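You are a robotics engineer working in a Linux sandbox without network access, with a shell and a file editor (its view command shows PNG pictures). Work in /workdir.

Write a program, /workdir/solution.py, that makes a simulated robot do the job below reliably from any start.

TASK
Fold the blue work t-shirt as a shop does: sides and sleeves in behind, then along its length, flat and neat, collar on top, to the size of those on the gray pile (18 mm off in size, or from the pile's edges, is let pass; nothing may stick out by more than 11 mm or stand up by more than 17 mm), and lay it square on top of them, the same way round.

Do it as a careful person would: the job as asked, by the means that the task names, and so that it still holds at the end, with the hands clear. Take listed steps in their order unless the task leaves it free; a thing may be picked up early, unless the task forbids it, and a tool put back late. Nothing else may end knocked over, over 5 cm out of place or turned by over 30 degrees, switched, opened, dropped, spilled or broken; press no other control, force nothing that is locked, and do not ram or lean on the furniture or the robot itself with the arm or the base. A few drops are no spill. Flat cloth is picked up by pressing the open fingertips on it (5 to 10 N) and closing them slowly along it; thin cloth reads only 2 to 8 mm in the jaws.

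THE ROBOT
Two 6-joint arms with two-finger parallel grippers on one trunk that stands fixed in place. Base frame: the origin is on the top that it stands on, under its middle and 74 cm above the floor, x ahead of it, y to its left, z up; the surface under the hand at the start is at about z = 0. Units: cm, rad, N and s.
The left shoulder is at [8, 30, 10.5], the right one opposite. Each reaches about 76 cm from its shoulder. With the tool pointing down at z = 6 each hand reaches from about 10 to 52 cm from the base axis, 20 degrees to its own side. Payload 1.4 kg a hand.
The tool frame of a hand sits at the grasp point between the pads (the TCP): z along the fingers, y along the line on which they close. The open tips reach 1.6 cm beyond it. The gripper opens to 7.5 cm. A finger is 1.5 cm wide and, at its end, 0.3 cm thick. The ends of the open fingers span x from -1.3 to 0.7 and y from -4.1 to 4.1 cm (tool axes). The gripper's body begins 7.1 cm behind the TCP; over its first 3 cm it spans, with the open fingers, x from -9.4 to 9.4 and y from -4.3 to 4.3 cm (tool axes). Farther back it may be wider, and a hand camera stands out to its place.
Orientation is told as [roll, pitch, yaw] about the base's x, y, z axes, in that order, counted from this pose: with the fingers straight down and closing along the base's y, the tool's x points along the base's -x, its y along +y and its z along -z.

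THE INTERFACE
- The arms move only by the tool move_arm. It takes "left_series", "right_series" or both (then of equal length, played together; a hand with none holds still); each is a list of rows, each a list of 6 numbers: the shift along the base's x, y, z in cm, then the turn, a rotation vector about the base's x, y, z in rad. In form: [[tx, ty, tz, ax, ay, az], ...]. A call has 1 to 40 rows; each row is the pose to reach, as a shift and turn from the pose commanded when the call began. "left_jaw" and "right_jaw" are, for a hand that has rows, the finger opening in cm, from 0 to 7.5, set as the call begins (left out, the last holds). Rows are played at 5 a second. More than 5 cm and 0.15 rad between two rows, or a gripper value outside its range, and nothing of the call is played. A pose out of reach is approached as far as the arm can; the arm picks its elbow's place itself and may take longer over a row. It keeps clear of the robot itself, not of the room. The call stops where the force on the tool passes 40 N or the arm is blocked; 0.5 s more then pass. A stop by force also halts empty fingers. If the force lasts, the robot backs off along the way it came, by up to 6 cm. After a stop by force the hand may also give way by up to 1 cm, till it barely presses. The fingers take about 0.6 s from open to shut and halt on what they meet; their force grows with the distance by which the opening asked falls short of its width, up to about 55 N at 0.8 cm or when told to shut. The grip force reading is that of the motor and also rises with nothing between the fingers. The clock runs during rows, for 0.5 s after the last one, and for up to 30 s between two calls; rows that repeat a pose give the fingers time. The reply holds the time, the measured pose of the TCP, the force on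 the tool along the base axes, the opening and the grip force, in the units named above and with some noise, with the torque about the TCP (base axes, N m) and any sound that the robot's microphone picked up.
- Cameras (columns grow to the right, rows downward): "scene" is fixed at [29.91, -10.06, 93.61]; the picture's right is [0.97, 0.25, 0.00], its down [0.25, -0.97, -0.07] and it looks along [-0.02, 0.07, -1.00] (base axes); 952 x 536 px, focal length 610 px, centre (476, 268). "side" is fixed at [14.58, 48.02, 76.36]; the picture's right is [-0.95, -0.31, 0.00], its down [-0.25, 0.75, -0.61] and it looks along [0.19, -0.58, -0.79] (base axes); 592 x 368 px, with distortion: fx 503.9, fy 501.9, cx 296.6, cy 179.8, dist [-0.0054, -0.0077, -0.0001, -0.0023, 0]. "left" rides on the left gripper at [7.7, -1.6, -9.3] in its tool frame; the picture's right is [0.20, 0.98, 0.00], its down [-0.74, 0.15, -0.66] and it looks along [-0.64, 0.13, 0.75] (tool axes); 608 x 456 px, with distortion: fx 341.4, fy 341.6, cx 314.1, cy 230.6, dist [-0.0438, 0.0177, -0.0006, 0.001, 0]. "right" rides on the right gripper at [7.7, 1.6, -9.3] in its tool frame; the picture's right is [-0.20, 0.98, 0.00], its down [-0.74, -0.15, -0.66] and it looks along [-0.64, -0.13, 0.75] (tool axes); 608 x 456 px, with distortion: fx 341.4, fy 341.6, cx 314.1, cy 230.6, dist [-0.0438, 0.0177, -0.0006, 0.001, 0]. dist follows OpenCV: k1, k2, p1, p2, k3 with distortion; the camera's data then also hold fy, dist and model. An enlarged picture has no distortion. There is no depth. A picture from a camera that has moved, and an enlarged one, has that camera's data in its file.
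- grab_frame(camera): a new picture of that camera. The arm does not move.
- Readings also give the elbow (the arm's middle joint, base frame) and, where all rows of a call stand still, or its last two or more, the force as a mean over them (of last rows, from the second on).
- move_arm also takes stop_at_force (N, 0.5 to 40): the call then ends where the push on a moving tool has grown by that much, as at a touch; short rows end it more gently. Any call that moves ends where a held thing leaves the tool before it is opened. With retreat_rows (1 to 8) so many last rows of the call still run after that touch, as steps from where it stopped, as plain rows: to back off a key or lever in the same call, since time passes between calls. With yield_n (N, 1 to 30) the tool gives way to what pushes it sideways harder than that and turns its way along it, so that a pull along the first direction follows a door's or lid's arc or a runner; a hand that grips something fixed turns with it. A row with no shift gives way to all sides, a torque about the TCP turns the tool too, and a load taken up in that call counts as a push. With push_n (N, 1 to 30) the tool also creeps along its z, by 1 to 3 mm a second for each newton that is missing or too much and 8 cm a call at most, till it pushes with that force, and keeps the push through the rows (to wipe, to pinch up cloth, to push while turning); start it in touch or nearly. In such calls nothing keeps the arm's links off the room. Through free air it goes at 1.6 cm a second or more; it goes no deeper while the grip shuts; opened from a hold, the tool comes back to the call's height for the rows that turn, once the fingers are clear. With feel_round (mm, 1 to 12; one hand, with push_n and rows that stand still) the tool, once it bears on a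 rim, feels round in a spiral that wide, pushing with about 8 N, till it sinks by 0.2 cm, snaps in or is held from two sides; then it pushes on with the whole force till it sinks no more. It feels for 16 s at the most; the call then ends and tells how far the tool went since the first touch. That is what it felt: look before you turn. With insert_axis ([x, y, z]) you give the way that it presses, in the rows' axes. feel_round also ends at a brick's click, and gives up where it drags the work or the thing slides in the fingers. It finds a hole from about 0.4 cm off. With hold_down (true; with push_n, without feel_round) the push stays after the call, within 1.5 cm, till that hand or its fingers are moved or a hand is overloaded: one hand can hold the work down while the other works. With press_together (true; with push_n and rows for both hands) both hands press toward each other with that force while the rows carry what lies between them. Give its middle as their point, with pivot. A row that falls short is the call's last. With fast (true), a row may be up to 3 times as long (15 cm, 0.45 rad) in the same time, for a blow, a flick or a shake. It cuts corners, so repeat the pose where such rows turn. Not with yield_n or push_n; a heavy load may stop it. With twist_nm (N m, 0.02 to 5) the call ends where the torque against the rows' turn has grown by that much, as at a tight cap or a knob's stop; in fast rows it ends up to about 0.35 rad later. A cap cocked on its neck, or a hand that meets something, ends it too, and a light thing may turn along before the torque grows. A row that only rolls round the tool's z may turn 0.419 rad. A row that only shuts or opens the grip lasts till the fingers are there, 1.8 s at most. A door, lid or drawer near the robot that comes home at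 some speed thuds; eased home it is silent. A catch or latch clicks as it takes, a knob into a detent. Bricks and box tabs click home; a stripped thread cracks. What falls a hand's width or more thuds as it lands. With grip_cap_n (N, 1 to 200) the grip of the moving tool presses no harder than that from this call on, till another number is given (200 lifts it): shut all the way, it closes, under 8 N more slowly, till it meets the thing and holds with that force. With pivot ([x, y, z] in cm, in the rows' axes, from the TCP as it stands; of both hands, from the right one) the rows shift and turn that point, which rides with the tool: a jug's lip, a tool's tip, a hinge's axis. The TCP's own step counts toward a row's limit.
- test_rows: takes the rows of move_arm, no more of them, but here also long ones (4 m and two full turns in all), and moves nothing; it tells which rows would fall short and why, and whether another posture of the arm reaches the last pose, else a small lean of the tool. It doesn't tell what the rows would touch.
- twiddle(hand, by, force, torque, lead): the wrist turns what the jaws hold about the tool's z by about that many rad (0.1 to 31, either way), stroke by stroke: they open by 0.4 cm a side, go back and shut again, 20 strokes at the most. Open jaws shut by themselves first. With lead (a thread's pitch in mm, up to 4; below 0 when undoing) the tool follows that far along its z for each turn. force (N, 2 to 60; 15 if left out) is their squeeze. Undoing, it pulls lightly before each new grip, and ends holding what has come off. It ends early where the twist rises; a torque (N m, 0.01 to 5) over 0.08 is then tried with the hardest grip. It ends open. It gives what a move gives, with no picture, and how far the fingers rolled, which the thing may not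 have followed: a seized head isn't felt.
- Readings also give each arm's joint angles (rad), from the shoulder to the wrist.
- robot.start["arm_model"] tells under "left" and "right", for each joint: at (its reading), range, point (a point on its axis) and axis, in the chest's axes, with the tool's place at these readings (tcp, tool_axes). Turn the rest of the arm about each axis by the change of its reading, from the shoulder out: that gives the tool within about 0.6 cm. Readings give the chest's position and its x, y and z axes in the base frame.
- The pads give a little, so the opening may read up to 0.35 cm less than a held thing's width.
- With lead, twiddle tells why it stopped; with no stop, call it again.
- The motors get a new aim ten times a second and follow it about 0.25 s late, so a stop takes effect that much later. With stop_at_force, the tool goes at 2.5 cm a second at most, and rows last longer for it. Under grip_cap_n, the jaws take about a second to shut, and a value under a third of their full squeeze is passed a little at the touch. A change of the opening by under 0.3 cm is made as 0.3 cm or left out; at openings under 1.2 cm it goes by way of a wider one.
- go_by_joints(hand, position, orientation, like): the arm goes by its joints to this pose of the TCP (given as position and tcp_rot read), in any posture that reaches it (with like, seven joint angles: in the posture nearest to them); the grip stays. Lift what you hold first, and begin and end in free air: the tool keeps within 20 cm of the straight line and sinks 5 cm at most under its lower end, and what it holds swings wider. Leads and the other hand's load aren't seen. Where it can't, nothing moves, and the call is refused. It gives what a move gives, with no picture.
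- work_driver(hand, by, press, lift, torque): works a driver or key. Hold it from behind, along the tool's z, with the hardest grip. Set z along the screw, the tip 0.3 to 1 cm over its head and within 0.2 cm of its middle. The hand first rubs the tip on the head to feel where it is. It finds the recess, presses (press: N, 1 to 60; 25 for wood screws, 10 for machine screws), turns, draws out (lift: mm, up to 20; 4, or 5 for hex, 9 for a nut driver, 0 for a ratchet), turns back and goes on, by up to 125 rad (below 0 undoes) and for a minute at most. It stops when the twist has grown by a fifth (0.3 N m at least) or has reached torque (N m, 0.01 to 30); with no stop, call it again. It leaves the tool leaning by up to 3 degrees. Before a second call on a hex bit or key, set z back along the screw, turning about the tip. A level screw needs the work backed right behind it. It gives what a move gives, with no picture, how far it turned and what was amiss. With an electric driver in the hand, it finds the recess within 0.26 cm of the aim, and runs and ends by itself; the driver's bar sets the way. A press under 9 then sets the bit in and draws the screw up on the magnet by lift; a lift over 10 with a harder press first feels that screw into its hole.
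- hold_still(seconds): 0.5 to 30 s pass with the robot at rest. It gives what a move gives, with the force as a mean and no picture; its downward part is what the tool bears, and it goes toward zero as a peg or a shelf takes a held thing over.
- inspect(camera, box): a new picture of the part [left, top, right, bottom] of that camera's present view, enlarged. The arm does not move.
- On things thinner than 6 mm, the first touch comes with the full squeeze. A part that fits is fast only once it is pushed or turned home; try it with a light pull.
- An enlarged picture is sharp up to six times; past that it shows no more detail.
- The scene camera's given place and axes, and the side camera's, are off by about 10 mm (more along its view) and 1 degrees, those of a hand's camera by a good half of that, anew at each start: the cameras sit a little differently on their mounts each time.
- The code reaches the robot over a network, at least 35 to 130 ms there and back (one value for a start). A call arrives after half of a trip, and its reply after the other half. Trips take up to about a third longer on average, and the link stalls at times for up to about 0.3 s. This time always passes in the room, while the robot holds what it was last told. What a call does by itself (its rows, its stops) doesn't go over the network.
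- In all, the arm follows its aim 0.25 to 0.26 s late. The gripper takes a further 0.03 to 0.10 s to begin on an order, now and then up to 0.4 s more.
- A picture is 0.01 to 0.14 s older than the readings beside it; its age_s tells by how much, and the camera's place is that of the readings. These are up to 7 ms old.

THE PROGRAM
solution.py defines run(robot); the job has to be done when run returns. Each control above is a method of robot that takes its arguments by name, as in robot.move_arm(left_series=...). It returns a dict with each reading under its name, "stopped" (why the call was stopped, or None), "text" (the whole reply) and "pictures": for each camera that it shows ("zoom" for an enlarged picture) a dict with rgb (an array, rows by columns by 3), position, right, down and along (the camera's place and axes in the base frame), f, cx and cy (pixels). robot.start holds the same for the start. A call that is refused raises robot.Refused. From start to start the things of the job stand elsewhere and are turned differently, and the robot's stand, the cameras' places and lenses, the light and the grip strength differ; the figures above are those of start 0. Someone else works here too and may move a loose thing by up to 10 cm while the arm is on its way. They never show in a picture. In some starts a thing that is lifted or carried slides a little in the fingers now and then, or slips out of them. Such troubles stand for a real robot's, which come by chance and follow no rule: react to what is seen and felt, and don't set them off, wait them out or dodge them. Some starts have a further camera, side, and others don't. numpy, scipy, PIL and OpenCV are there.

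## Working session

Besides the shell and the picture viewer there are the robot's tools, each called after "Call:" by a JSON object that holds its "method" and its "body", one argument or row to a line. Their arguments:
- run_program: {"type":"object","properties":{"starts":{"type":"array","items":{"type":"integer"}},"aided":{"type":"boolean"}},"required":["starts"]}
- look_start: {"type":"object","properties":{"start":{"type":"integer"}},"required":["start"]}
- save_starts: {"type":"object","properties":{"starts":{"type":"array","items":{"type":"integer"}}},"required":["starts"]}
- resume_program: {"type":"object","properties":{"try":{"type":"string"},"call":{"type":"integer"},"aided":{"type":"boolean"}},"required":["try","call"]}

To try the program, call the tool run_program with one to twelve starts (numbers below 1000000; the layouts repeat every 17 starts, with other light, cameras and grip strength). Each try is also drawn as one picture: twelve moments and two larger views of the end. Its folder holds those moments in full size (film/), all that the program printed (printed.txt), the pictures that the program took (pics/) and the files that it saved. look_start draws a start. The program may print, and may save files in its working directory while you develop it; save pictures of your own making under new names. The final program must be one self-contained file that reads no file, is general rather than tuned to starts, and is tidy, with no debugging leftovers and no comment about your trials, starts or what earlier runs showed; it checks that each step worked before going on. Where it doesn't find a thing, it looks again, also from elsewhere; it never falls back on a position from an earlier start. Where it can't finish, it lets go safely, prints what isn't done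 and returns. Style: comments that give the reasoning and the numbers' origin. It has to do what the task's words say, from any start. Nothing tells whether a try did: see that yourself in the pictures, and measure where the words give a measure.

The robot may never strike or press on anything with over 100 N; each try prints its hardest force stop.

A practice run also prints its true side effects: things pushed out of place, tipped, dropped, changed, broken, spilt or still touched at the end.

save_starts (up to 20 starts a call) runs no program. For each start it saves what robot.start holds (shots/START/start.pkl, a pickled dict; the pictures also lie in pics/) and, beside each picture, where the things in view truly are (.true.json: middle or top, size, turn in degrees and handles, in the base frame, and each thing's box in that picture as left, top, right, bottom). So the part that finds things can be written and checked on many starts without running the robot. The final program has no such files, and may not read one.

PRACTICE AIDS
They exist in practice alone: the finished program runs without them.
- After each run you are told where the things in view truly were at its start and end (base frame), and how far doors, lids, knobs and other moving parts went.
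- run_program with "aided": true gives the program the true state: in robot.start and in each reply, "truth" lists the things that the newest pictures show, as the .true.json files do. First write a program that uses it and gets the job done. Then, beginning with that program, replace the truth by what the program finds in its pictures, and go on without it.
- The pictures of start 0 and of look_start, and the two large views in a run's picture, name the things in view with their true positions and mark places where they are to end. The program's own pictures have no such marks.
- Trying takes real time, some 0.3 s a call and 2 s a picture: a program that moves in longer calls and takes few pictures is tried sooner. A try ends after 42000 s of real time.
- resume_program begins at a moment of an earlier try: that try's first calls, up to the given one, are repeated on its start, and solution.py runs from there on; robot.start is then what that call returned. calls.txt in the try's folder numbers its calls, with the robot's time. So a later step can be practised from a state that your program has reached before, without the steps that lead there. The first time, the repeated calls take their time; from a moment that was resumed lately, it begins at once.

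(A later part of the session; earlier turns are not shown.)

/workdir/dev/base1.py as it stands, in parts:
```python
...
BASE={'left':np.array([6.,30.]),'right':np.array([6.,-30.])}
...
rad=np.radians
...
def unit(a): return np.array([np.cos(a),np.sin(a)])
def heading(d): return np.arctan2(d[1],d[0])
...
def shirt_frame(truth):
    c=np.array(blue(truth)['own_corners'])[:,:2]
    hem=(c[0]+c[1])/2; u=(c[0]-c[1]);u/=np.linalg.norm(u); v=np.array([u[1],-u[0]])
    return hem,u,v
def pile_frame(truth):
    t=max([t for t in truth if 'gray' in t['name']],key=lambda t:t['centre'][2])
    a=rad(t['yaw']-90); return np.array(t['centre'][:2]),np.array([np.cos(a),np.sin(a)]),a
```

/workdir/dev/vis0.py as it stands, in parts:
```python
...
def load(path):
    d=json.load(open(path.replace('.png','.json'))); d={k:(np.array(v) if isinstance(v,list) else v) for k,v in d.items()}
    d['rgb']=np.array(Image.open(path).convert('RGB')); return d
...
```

View /tmp/a.png

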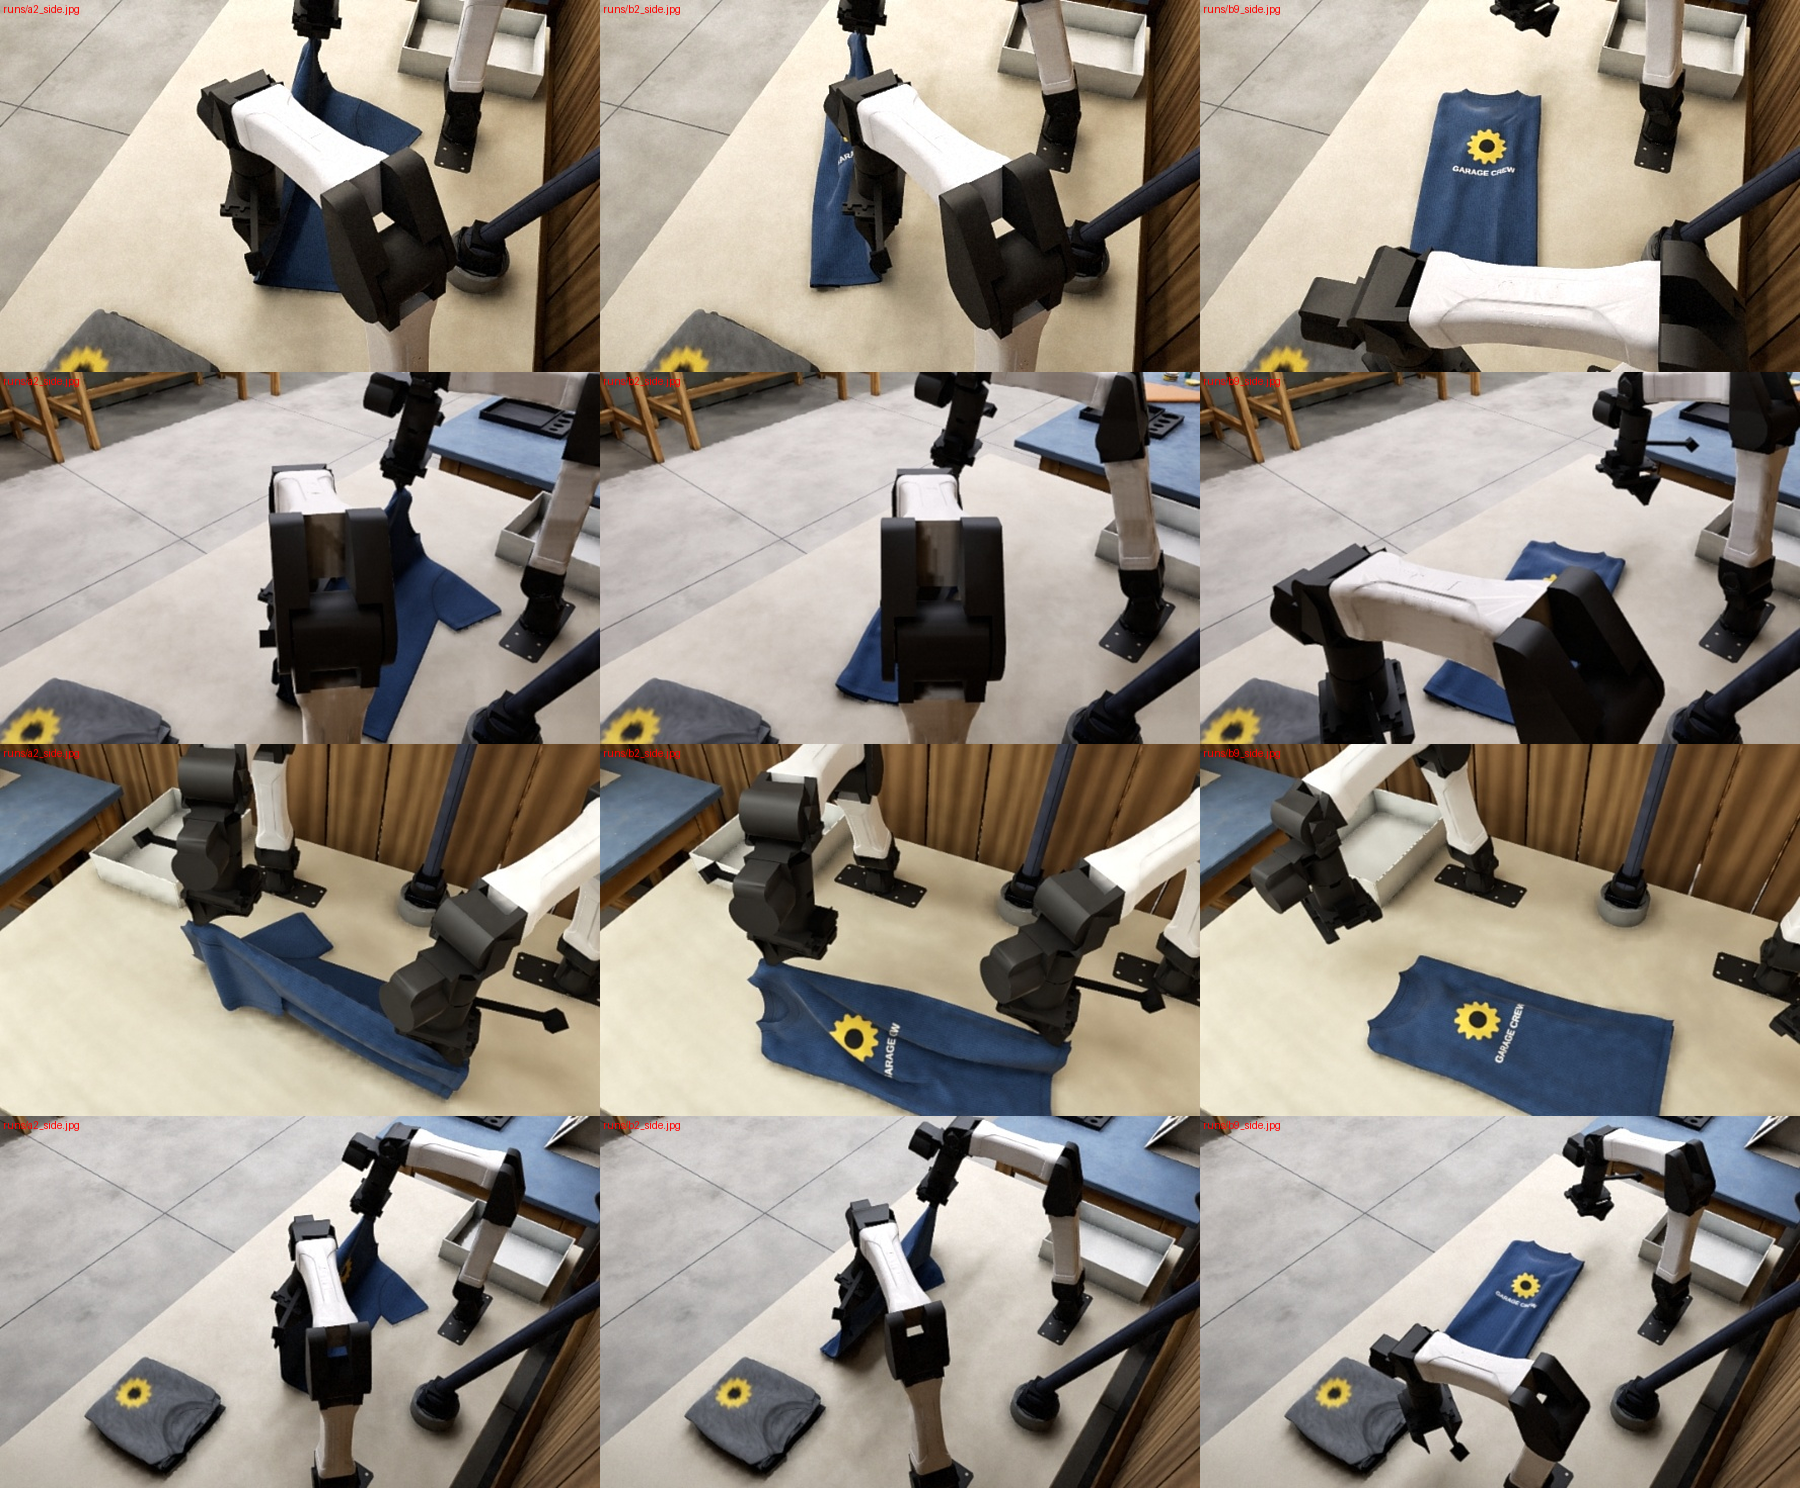

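```bash
cd /workdir; for s in 0 4 8; do echo == $s; grep -v TRUTH runs/004_start$s/log.txt | head -40 | cut -c1-170; done; python3 - <<'E'
import pickle
st=pickle.load(open('/workdir/shots/0/start.pkl','rb'))
print(st.keys()); print(st['arm_model']['left'])
for n in range(20):
    s=pickle.load(open(f'/workdir/shots/{n}/start.pkl','rb')); print(n,s['chest position'],s['arm_model']['left']['point'][0],s['arm_model']['right']['point'][0],list(s['pictures']))
E
```

```text
== 0
{'half': 10.75, 'high': False, 'open': 4.0, 'mode': 'two', 'arc': False, 'open2': 4.5, 'inset': 1.0, 'open3': 7.0, 'turn': True}
[1] a above t=5.6 real=16 stopped=None
     left [39.35 16.89  4.22] [-74.   0.   0.] err [0.11 0.07 0.37] [0.5 0.3 0.4] F [0.2, -0.1, 1.2] w 4.0 g 0.0
     right [ 51.09 -24.49   4.16] [105.  -0.   0.] err [ 0.13 -0.15  0.31] [-0.7 -0.1  0.1] F [3.0, 0.3, 1.9] w 4.0 g 0.1
[2] a press t=6.9 real=62 stopped=None
     left [39.3  16.72  0.13] [-74.   0.   0.] err [ 0.07 -0.1   1.18] [0.3 0.4 0.4] F [-1.2, 0.1, 6.8] w 4.0 g 0.2
     right [ 51.21 -24.42   0.27] [105.  -1.  -0.] err [ 0.24 -0.08  1.32] [-0.6 -0.9 -0.2] F [3.9, 0.8, 6.4] w 3.98 g 0.0
[5] a close t=12.8 real=571 stopped=None
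     left [39.41 16.85  0.14] [-74.   1.   0.] err [0.17 0.03 1.19] [0.2 0.7 0.2] F [0.4, -0.5, 5.8] w 0.37 g 14.2
     right [ 51.48 -24.36   0.24] [106.  -2.  -1.] err [ 0.51 -0.02  1.29] [-0.1 -1.8 -0.8] F [-0.2, -0.4, 4.4] w 0.32 g 25.4
[8] a leg0 t=16.4 real=746 stopped=None
     left [32.13 13.53  9.9 ] [-74.   0.   0.] err [ 0.27  0.   -0.1 ] [0.  0.2 0.1] F [1.7, -0.9, -0.3] w 0.37 g 13.3
     right [ 37.35 -27.86  17.62] [106.  -8.   1.] err [-0.15  0.32 -0.18] [0.  0.6 0.5] F [-1.3, -0.6, -1.8] w 0.32 g 25.5
[13] a leg1 t=20.2 real=883 stopped=None
     left [40.5  17.27  1.34] [-74.   0.  -0.] err [-0.18  0.03  0.14] [-0.   0.3 -0.1] F [-3.8, 2.3, -0.2] w 0.37 g 13.6
     right [ 52.43 -23.86   1.28] [106.  -0.   0.] err [0.02 0.06 0.08] [ 0.3 -0.3  0.1] F [-6.4, -2.0, -1.7] w 0.32 g 25.7
[14] a open t=21.4 real=926 stopped=None
     left [40.69 17.2   1.32] [-74.   0.  -0.] err [ 0.01 -0.03  0.12] [-0.   0.2  0. ] F [-0.1, -0.4, -0.2] w 4.46 g 0.1
     right [ 52.58 -23.9    1.17] [106.  -0.   0.] err [ 0.17  0.03 -0.03] [-0.  -0.2  0.2] F [1.3, -0.1, 1.0] w 4.51 g 0.1
[16] b above t=23.7 real=972 stopped=None
     left [21.53 11.54  4.22] [-74.  -0.   0.] err [0.09 0.07 0.37] [-0.2 -0.3  0.3] F [1.9, -2.3, 1.1] w 3.96 g 0.1
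     right [ 33.3  -29.74   3.83] [106.   0.   0.] err [-0.1  -0.11 -0.02] [-0.   0.4  0.2] F [-0.2, 1.9, 0.0] w 4.0 g 0.0
[17] b press t=24.9 real=989 stopped=None
     left [21.48 11.4   0.29] [-74.  -0.   0.] err [ 0.04 -0.07  1.34] [-0.2 -0.2  0.4] F [1.5, -1.1, 12.3] w 3.96 g 0.2
     right [ 33.94 -29.71   0.24] [106.  -1.  -1.] err [ 0.55 -0.08  1.29] [ 0.2 -1.4 -0.7] F [-1.5, 0.4, 7.4] w 4.0 g 0.0
[20] b close t=30.8 real=1284 stopped=None
     left [21.47 11.41  0.29] [-74.  -0.   0.] err [ 0.03 -0.06  1.34] [ 0.1 -0.1  0.4] F [-0.3, -0.2, 9.4] w 0.46 g 17.1
     right [ 34.53 -29.71   0.24] [106.  -3.  -1.] err [ 1.13 -0.08  1.29] [ 0.1 -2.8 -1.2] F [1.0, 0.9, 9.0] w 0.32 g 24.4
[23] b leg0 t=34.4 real=1427 stopped=None
     left [29.44 12.49  9.95] [-74.   0.   0.] err [-0.01 -0.11 -0.05] [-0.1  0.1  0.3] F [-1.4, 0.0, -0.6] w 0.44 g 16.8
     right [ 46.69 -25.84  17.76] [106. -12.   0.] err [-0.15 -0.12 -0.04] [0.2 0.5 0.3] F [-4.3, -0.2, -3.6] w 0.32 g 24.5
[28] b leg1 t=38.1 real=1560 stopped=None
     left [20.06 10.94  1.18] [-74.  -0.  -0.] err [ 0.06 -0.11 -0.02] [-0.2 -0.3  0. ] F [1.5, -0.7, 0.9] w 0.44 g 17.5
     right [ 32.12 -29.77   1.27] [106.  -0.   0.] err [0.17 0.28 0.07] [-0.1 -0.2  0.1] F [1.9, 2.2, 1.1] w 0.32 g 24.1
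[29] b open t=39.3 real=1600 stopped=None
     left [20.01 10.95  1.16] [-74.  -0.  -0.] err [ 0.01 -0.1  -0.04] [-0.3 -0.1  0. ] F [1.4, -1.0, -0.1] w 4.44 g 0.0
     right [ 32.01 -29.9    1.23] [106.  -0.   0.] err [0.06 0.14 0.03] [-0.1 -0.1  0.2] F [1.0, 0.7, 0.1] w 4.55 g 0.1
[30] b park t=42.7 real=1635 stopped=None
     left [24.83 34.95 10.05] [-30.   0.  -0.] err [-0.17 -0.05  0.05] [-0.2  0.2 -0.2] F [-1.2, -1.7, 0.3] w 4.44 g 0.1
     right [ 34.96 -41.83  10.06] [60.  0. -0.] err [-0.04  0.17  0.06] [0.3 0.  0. ] F [-5.5, 2.1, -2.7] w 4.55 g 0.0
== 4
{'half': 10.75, 'high': False, 'open': 4.0, 'mode': 'two', 'arc': False, 'open2': 6.5, 'inset': 1.0, 'open3': 7.0, 'turn': False}
[1] a above t=5.6 real=16 stopped=None
     left [41.25 13.73  4.04] [-75.   0.   0.] err [ 0.04 -0.08  0.19] [0.6 0.  0.3] F [0.8, 0.6, 1.1] w 4.0 g 0.1
     right [ 51.91 -27.7    4.62] [104.  -1.   0.] err [ 0.15 -0.03  0.77] [-0.4 -0.6  0.1] F [1.0, 0.2, 2.1] w 4.0 g 0.0
[2] a press t=6.8 real=57 stopped=None
     left [41.33 13.79  0.1 ] [-75.   0.   0.] err [ 0.12 -0.02  1.15] [0.3 0.3 0.3] F [1.8, -2.7, 7.7] w 4.0 g 0.1
     right [ 51.89 -27.78  -0.11] [104.  -0.  -0.] err [ 0.14 -0.11  0.94] [-0.3 -0.2  0. ] F [2.3, -0.1, 5.3] w 4.0 g 0.3
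[5] a close t=12.5 real=515 stopped=None
     left [41.41 13.89  0.09] [-76.   1.   0.] err [0.2  0.08 1.14] [0.1 0.9 0.4] F [0.4, -0.4, 5.0] w 0.42 g 15.6
     right [ 51.81 -27.78  -0.24] [104.  -0.  -0.] err [ 0.05 -0.11  0.81] [-0.  -0.2 -0.3] F [-1.5, -0.2, 2.0] w 0.06 g 0.4
[8] a leg0 t=15.8 real=699 stopped=None
     left [33.95 10.67  9.74] [-76.   0.  -0.] err [ 0.21 -0.06 -0.26] [-0.2  0.   0. ] F [1.8, -1.1, 0.5] w 0.41 g 15.7
     right [ 38.37 -31.08  17.69] [104. -10.  -0.] err [ 0.18  0.04 -0.11] [-0.2  0.2 -0.3] F [0.0, 0.3, 1.7] w 0.04 g 0.1
[13] a leg1 t=19.2 real=838 stopped=None
     left [42.47 14.17  1.31] [-76.   0.  -0.] err [-0.19 -0.01  0.11] [-0.1  0.1 -0.3] F [-2.7, 0.8, 0.2] w 0.41 g 15.7
     right [ 53.02 -27.41   1.33] [104.   1.   0.] err [-0.19 -0.11  0.13] [0.1 0.5 0.2] F [-8.5, -1.2, -1.5] w 0.04 g 0.1
[14] a open t=20.2 real=867 stopped=None
     left [42.64 14.11  1.33] [-76.   0.   0.] err [-0.03 -0.07  0.13] [-0.2  0.2  0.1] F [0.5, -0.9, 1.1] w 4.48 g 0.1
     right [ 53.36 -27.28   1.35] [104.  -0.  -0.] err [0.15 0.02 0.15] [ 0.1 -0.2  0. ] F [-0.2, -1.0, -0.2] w 4.49 g 0.1
[16] b above t=22.5 real=882 stopped=None
     left [22.41  9.07  4.1 ] [-76.  -0.   0.] err [-0.03 -0.14  0.25] [-0.1 -0.3  0.1] F [2.0, -1.8, 1.0] w 3.98 g 0.1
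     right [ 33.04 -32.3    4.  ] [104.   0.  -0.] err [-0.01 -0.05  0.15] [-0.4  0.1  0. ] F [2.9, 0.7, 0.7] w 4.0 g 0.0
[17] b press t=23.7 real=904 stopped=None
     left [22.4   9.06  0.28] [-76.  -0.   0.] err [-0.05 -0.16  1.33] [-0.  -0.2  0.3] F [1.2, -1.5, 12.3] w 3.98 g 0.0
     right [ 33.39 -32.28  -0.16] [104.  -1.  -1.] err [ 0.35 -0.03  0.89] [-0.1 -0.7 -0.5] F [1.7, -0.1, 7.1] w 4.0 g 0.0
[20] b close t=29.4 real=1260 stopped=None
     left [22.43  9.13  0.28] [-76.   0.   0.] err [-0.01 -0.08  1.33] [0.1 0.  0.3] F [-0.7, -0.2, 10.2] w 0.41 g 15.1
     right [ 33.53 -32.3   -0.29] [104.  -1.  -1.] err [ 0.48 -0.05  0.76] [-0.2 -1.1 -0.6] F [-0.3, 1.1, 6.2] w 0.27 g 55.2
[23] b leg0 t=32.7 real=1399 stopped=None
     left [30.41  9.98  9.96] [-75.   0.   0.] err [-0.07 -0.11 -0.04] [0.2 0.3 0.2] F [-1.6, 1.1, -1.6] w 0.39 g 14.9
     right [ 46.3  -28.91  17.62] [104. -10.   0.] err [-0.31 -0.13 -0.18] [-0.   0.5  0.4] F [-4.9, -1.3, -4.1] w 0.27 g 55.1
[28] b leg1 t=36.2 real=1529 stopped=None
     left [21.13  8.8   1.16] [-76.   0.   0.] err [ 0.14 -0.05 -0.04] [0.1 0.  0.1] F [1.9, -0.5, 1.5] w 0.39 g 14.2
     right [ 31.75 -32.49   1.16] [105.  -0.   0.] err [ 0.16  0.13 -0.04] [ 0.2 -0.1  0.4] F [1.8, 0.6, 0.4] w 0.27 g 54.7
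[29] b open t=37.3 real=1565 stopped=None
     left [21.07  8.9   1.18] [-76.  -0.   0.] err [ 0.08  0.06 -0.02] [ 0.1 -0.1  0.2] F [1.0, -1.5, 0.4] w 4.51 g 0.1
     right [ 31.66 -32.57   1.12] [104.  -0.   0.] err [ 0.07  0.06 -0.08] [ 0.  -0.1  0.1] F [0.7, 0.4, 0.4] w 4.49 g 0.0
[30] b park t=40.5 real=1598 stopped=None
     left [24.79 34.93 10.01] [-30.  -0.  -0.] err [-0.21 -0.07  0.01] [-0.  -0.1 -0.2] F [-3.4, -0.6, -1.4] w 4.52 g 0.1
     right [ 35.01 -41.94  10.15] [61. -0. -0.] err [0.01 0.06 0.15] [ 0.5 -0.1 -0.1] F [-2.5, 0.9, -2.4] w 4.49 g 0.1
== 8
{'half': 10.75, 'high': False, 'open': 3.0, 'mode': 'two', 'arc': True, 'open2': 6.5, 'inset': 1.0, 'open3': 7.0, 'turn': True}
[1] a above t=5.4 real=19 stopped=None
     left [43.5  18.17  4.09] [-80.   0.   0.] err [0.07 0.01 0.24] [0.4 0.  0.1] F [1.3, 0.2, 1.5] w 3.04 g 0.1
     right [ 50.78 -24.05   4.22] [99. -0. -0.] err [ 0.08 -0.02  0.37] [-0.3 -0.3  0. ] F [0.9, 0.3, 1.4] w 3.02 g 0.1
[2] a press t=6.7 real=55 stopped=None
     left [43.6  18.07  0.2 ] [-80.   0.  -0.] err [ 0.17 -0.09  1.25] [ 0.2  0.4 -0.1] F [1.7, -0.2, 7.2] w 3.04 g 0.1
     right [ 50.97 -24.02   0.41] [100.  -1.  -0.] err [0.27 0.01 1.46] [-0.2 -1.  -0.3] F [-1.3, 0.6, 6.2] w 3.0 g 0.1
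[5] a close t=12.6 real=604 stopped=None
     left [43.66 18.18  0.24] [-80.   1.  -0.] err [0.22 0.03 1.29] [ 0.1  0.9 -0.2] F [0.5, -0.6, 5.1] w 0.44 g 16.6
     right [ 51.07 -24.05   0.41] [100.  -2.  -0.] err [ 0.37 -0.03  1.46] [-0.1 -1.6 -0.4] F [0.0, 0.0, 4.1] w 0.4 g 14.9
[8] a leg0 t=16.1 real=751 stopped=None
     left [36.05 15.66  9.89] [-80.   0.  -0.] err [ 0.3  -0.   -0.11] [ 0.   0.2 -0.1] F [1.3, -1.0, 0.0] w 0.44 g 16.3
     right [ 37.01 -26.21  17.51] [100. -10.   0.] err [ 0.11  0.2  -0.29] [0.  0.4 0.2] F [4.0, 0.1, 2.7] w 0.4 g 14.6
[13] a leg1 t=19.9 real=909 stopped=None
     left [44.81 18.33  1.42] [-80.   0.  -0.] err [-0.1  -0.08  0.22] [ 0.   0.1 -0.2] F [-3.8, 1.1, -0.6] w 0.44 g 15.9
     right [ 52.09 -23.62   1.35] [100.  -0.  -0.] err [-0.09  0.15  0.15] [ 0.  -0.3 -0.1] F [-4.8, -0.6, -0.7] w 0.4 g 14.1
[14] a open t=21.5 real=948 stopped=None
     left [44.8  18.31  1.43] [-80.   0.  -0.] err [-0.11 -0.1   0.23] [ 0.   0.1 -0.2] F [-0.9, 0.0, -0.1] w 4.45 g 0.0
     right [ 52.17 -23.68   1.18] [100.  -0.  -0.] err [-0.01  0.09 -0.02] [-0.1 -0.3 -0.1] F [-0.8, 0.5, -0.4] w 4.54 g 0.1
[16] b above t=23.8 real=976 stopped=None
     left [24.96 15.03  3.89] [-80.  -0.  -0.] err [0.14 0.11 0.04] [-0.1 -0.1 -0.2] F [2.4, -1.5, -0.6] w 3.04 g 0.1
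     right [ 32.24 -27.41   3.81] [100.   0.  -0.] err [ 0.08 -0.16 -0.04] [-0.3  0.2 -0.1] F [2.5, 0.6, 1.3] w 3.04 g 0.1
[17] b press t=25.0 real=1000 stopped=None
     left [25.06 14.9   0.24] [-80.   0.   0.] err [ 0.25 -0.01  1.29] [-0.1  0.4  0.1] F [0.3, -0.9, 10.7] w 3.02 g 0.1
     right [ 32.55 -27.41   0.4 ] [100.  -1.  -0.] err [ 0.39 -0.16  1.45] [-0.2 -1.3 -0.3] F [0.2, 1.0, 11.4] w 3.02 g 0.1
[20] b close t=31.1 real=1325 stopped=None
     left [25.41 14.93  0.25] [-80.   1.   0.] err [0.6  0.02 1.3 ] [0.1 1.5 0.3] F [0.2, -0.7, 11.1] w 0.34 g 10.3
     right [ 32.84 -27.39   0.38] [100.  -2.  -1.] err [ 0.68 -0.14  1.43] [-0.  -2.  -0.8] F [-1.2, 0.6, 9.5] w 0.36 g 15.2
[23] b leg0 t=34.6 real=1470 stopped=None
     left [33.06 15.15 10.02] [-80.   1.   0.] err [ 0.17 -0.01  0.02] [0.1 0.5 0.1] F [-3.1, 2.4, -2.7] w 0.29 g 8.0
     right [ 45.88 -24.49  17.73] [100. -10.   0.] err [-0.07  0.35 -0.07] [0.4 0.3 0.2] F [-6.9, -2.3, -4.6] w 0.34 g 13.8
[28] b leg1 t=38.5 real=1595 stopped=None
     left [23.64 14.53  1.17] [-80.   0.   0.] err [ 0.31 -0.12 -0.03] [0.  0.4 0.3] F [1.9, -1.1, 0.3] w 0.29 g 7.5
     right [ 30.98 -27.52   1.31] [100.  -0.   0.] err [ 0.3  -0.01  0.11] [-0.1 -0.4  0.1] F [2.2, 0.2, 1.3] w 0.34 g 13.2
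[29] b open t=39.7 real=1633 stopped=None
     left [23.42 14.7   1.16] [-80.   0.   0.] err [ 0.09  0.04 -0.04] [0.  0.1 0. ] F [0.5, -0.5, 0.5] w 4.54 g 0.1
     right [ 30.69 -27.59   1.16] [100.  -0.   0.] err [ 0.01 -0.08 -0.04] [-0.1 -0.2  0.1] F [1.3, -0.1, 0.3] w 4.47 g 0.1
[30] b park t=43.2 real=1661 stopped=None
     left [24.83 34.99  9.91] [-30.  -0.  -0.] err [-0.17 -0.01 -0.09] [ 0.1 -0.1  0. ] F [0.7, -0.7, -0.2] w 4.54 g 0.1
     right [ 35.05 -41.92   9.94] [60. -0. -0.] err [ 0.05  0.08 -0.06] [ 0.4 -0.1 -0.1] F [-4.3, 1.7, -2.4] w 4.47 g 0.1
dict_keys(['stopped', 'text', 't', 'left_position', 'left_tcp_rot', 'left_ft_force', 'left_wrist_torque', 'left_gripper_width', 'left_grasp_force', 'left_joint angles', 'left_elbow', 'right_position', 'right_tcp_rot', 'right_ft_force', 'right_wrist_torque', 'right_gripper_width', 'right_grasp_force', 'right_joint angles', 'right_elbow', 'chest position', 'chest axes', 'pictures', 'arm_model'])
{'at': [0.00716, 0.43965, 0.0, 1.32191, 1.39469, 1.56731, 0.00733], 'range': [[-2.58309, 3.01942], [-1.53589, 2.05949], [0.0, 0.0], [0.03491, 3.05433], [-1.53589, 1.53589], [0.03491, 3.10669], [-2.05949, 2.05949]], 'point': [[6.0, 30.0, -4.09], [8.0, 29.98, 0.0], [8.0, 29.98, 0.0], [19.24, 29.9, 23.89], [44.43, 29.72, 25.14], [48.27, 29.7, 17.68], [44.27, 29.71, 14.21]], 'axis': [[0.0, 0.0, -1.0], [0.0072, 1.0, 0.0], [0.0, 0.0, 0.0], [0.0072, 1.0, 0.0], [0.0072, 1.0, 0.0], [0.9999, -0.0072, -0.0146], [0.0147, 0.0034, 0.9999]], 'slides': [False, False, False, False, False, False, False], 'tcp': [39.68, 29.67, 1.17], 'tool_axes': [[-0.9999, -0.0001, 0.0147], [-0.0001, 1.0, -0.0034], [-0.0147, -0.0034, -0.9999]]}
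0 [0.01, -0.01, 10.51] [6.0, 30.0, -4.09] [6.0, -30.0, -4.09] ['scene', 'right', 'left', 'side']
1 [0.01, 0.0, 10.51] [6.0, 30.0, -4.09] [6.0, -30.0, -4.09] ['scene', 'right', 'left', 'side']
2 [-0.0, 0.0, 10.51] [6.0, 30.0, -4.09] [6.0, -30.0, -4.09] ['scene', 'right', 'left', 'side']
3 [-0.0, -0.0, 10.49] [6.0, 30.0, -4.09] [6.0, -30.0, -4.09] ['scene', 'right', 'left', 'side']
4 [0.0, -0.0, 10.5] [6.0, 30.0, -4.09] [6.0, -30.0, -4.09] ['scene', 'right', 'left', 'side']
5 [-0.01, 0.0, 10.48] [6.0, 30.0, -4.09] [6.0, -30.0, -4.09] ['scene', 'right', 'left', 'side']
6 [-0.01, -0.0, 10.49] [6.0, 30.0, -4.09] [6.0, -30.0, -4.09] ['scene', 'right', 'left', 'side']
7 [-0.01, 0.0, 10.51] [6.0, 30.0, -4.09] [6.0, -30.0, -4.09] ['scene', 'right', 'left', 'side']
8 [-0.01, 0.01, 10.51] [6.0, 30.0, -4.09] [6.0, -30.0, -4.09] ['scene', 'right', 'left', 'side']
9 [0.01, -0.01, 10.52] [6.0, 30.0, -4.09] [6.0, -30.0, -4.09] ['scene', 'right', 'left', 'side']
10 [-0.01, 0.01, 10.51] [6.0, 30.0, -4.09] [6.0, -30.0, -4.09] ['scene', 'right', 'left', 'side']
11 [0.01, 0.01, 10.49] [6.0, 30.0, -4.09] [6.0, -30.0, -4.09] ['scene', 'right', 'left', 'side']
12 [-0.02, -0.01, 10.48] [6.0, 30.0, -4.09] [6.0, -30.0, -4.09] ['scene', 'right', 'left', 'side']
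13 [-0.02, -0.0, 10.49] [6.0, 30.0, -4.09] [6.0, -30.0, -4.09] ['scene', 'right', 'left', 'side']
14 [0.0, 0.0, 10.48] [6.0, 30.0, -4.09] [6.0, -30.0, -4.09] ['scene', 'right', 'left', 'side']
15 [0.02, -0.01, 10.5] [6.0, 30.0, -4.09] [6.0, -30.0, -4.09] ['scene', 'right', 'left', 'side']
16 [0.01, -0.02, 10.5] [6.0, 30.0, -4.09] [6.0, -30.0, -4.09] ['scene', 'right', 'left', 'side']
17 [0.01, 0.0, 10.51] [6.0, 30.0, -4.09] [6.0, -30.0, -4.09] ['scene', 'right', 'left', 'side']
18 [0.0, -0.01, 10.51] [6.0, 30.0, -4.09] [6.0, -30.0, -4.09] ['scene', 'right', 'left', 'side']
19 [0.0, -0.0, 10.49] [6.0, 30.0, -4.09] [6.0, -30.0, -4.09] ['scene', 'right', 'left', 'side']
```

```bash
cd /workdir; cat > /tmp/t.py <<'E'
exec(open('/workdir/dev/base1.py').read())
for n in range(17):
    T=json.load(open(f'shots/{n}/pics/000_scene.true.json'))['things']
    for c in('left','side'):
        T+=json.load(open(f'shots/{n}/pics/000_{c}.true.json'))['things']
    hem,u,v=shirt_frame(T); pc,pd,pa=pile_frame(T); pl=unit(pa+np.pi/2)
    R=pc+pd*12.2-pl*8.4; Lf=pc+pd*12.2+pl*8.4; out=[]
    for ang in (33,60,90):
        d=0
        while np.linalg.norm(R-d*unit(pa+rad(ang))-BASE['right'])>68: d+=.5
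        out.append((d,(pc-pd*12.2+pl*10.7-d*unit(pa+rad(ang))).round()))
    print(n,'hem',hem.round(),round(np.degrees(heading(u))),'pile',pc,round(np.degrees(pa)),'rR',np.linalg.norm(R-BASE['right']).round(),'rL',np.linalg.norm(Lf-BASE['left']).round(),out)
E
python3 /tmp/t.py
```

```text
Still running in the background as job /tmp/bash_jobs.1000/3c1b33f07a59 (pid 2351).
```

```bash
kill -- -$(cat /tmp/bash_jobs.1000/3c1b33f07a59/pid); cd /workdir; sed -i 's/>68: d+=.5/>68 and d<50: d+=.5/' /tmp/t.py; timeout 20 python3 /tmp/t.py
```

```text
0 hem [28. 16.] 16 pile [43.9 37.5] -10 rR 75.0 rL 53.0 [(8.0, array([26., 47.])), (7.0, array([29., 45.])), (8.5, array([32., 42.]))]
1 hem [26. 16.] 19 pile [43.7 41.5] 19 rR 85.0 rL 52.0 [(17.5, array([18., 34.])), (20.0, array([25., 28.])), (50.0, array([45.,  0.]))]
2 hem [34. 15.] 9 pile [48.3 37.5] 7 rR 82.0 rL 56.0 [(14.5, array([24., 37.])), (15.5, array([29., 32.])), (26.5, array([38., 20.]))]
3 hem [29. -6.] 12 pile [42.9 24.5] -14 rR 64.0 rL 51.0 [(0, array([34., 38.])), (0, array([34., 38.])), (0, array([34., 38.]))]
4 hem [30. 13.] 14 pile [45.8 37.7] -7 rR 77.0 rL 55.0 [(10.0, array([26., 45.])), (9.5, array([29., 42.])), (11.5, array([34., 38.]))]
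5 hem [29. 16.] 16 pile [41.1 38.7] 12 rR 80.0 rL 49.0 [(12.0, array([18., 38.])), (13.0, array([23., 34.])), (21.5, array([31., 26.]))]
6 hem [32. -5.] 8 pile [37.7 22.2] -21 rR 57.0 rL 46.0 [(0, array([30., 37.])), (0, array([30., 37.])), (0, array([30., 37.]))]
7 hem [35. 14.] 9 pile [44.1 41. ] 19 rR 85.0 rL 52.0 [(17.5, array([18., 33.])), (20.0, array([25., 28.])), (50.0, array([45., -0.]))]
8 hem [32. 18.] 10 pile [44.6 41.4] 28 rR 88.0 rL 52.0 [(20.5, array([19., 27.])), (26.5, array([28., 19.])), (50.0, array([52.,  1.]))]
9 hem [27. 15.] 17 pile [39.1 40.1] -6 rR 75.0 rL 49.0 [(8.0, array([21., 48.])), (7.0, array([24., 46.])), (8.5, array([27., 44.]))]
10 hem [32. 14.] 12 pile [36.2 38.5] -22 rR 68.0 rL 46.0 [(0, array([29., 53.])), (0, array([29., 53.])), (0, array([29., 53.]))]
11 hem [26. 14.] 19 pile [45.2 38.1] 0 rR 79.0 rL 54.0 [(11.5, array([23., 43.])), (11.5, array([27., 39.])), (15.5, array([33., 33.]))]
12 hem [35. 19.] 9 pile [41.9 39.7] 15 rR 82.0 rL 50.0 [(14.0, array([18., 36.])), (15.5, array([23., 32.])), (29.5, array([35., 18.]))]
13 hem [36. 20.] 6 pile [45.8 36.9] -7 rR 76.0 rL 55.0 [(9.5, array([26., 45.])), (8.5, array([30., 42.])), (11.0, array([34., 38.]))]
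14 hem [26. 15.] 19 pile [46.9 41. ] -14 rR 78.0 rL 57.0 [(13.0, array([25., 50.])), (11.0, array([30., 46.])), (12.0, array([35., 43.]))]
15 hem [34. 15.] 7 pile [47.3 43. ] -5 rR 83.0 rL 58.0 [(16.5, array([22., 47.])), (15.0, array([27., 42.])), (19.0, array([34., 36.]))]
16 hem [34. 18.] 7 pile [42.9 43.2] 26 rR 88.0 rL 51.0 [(20.0, array([17., 30.])), (25.0, array([26., 23.])), (50.0, array([49.,  3.]))]
```

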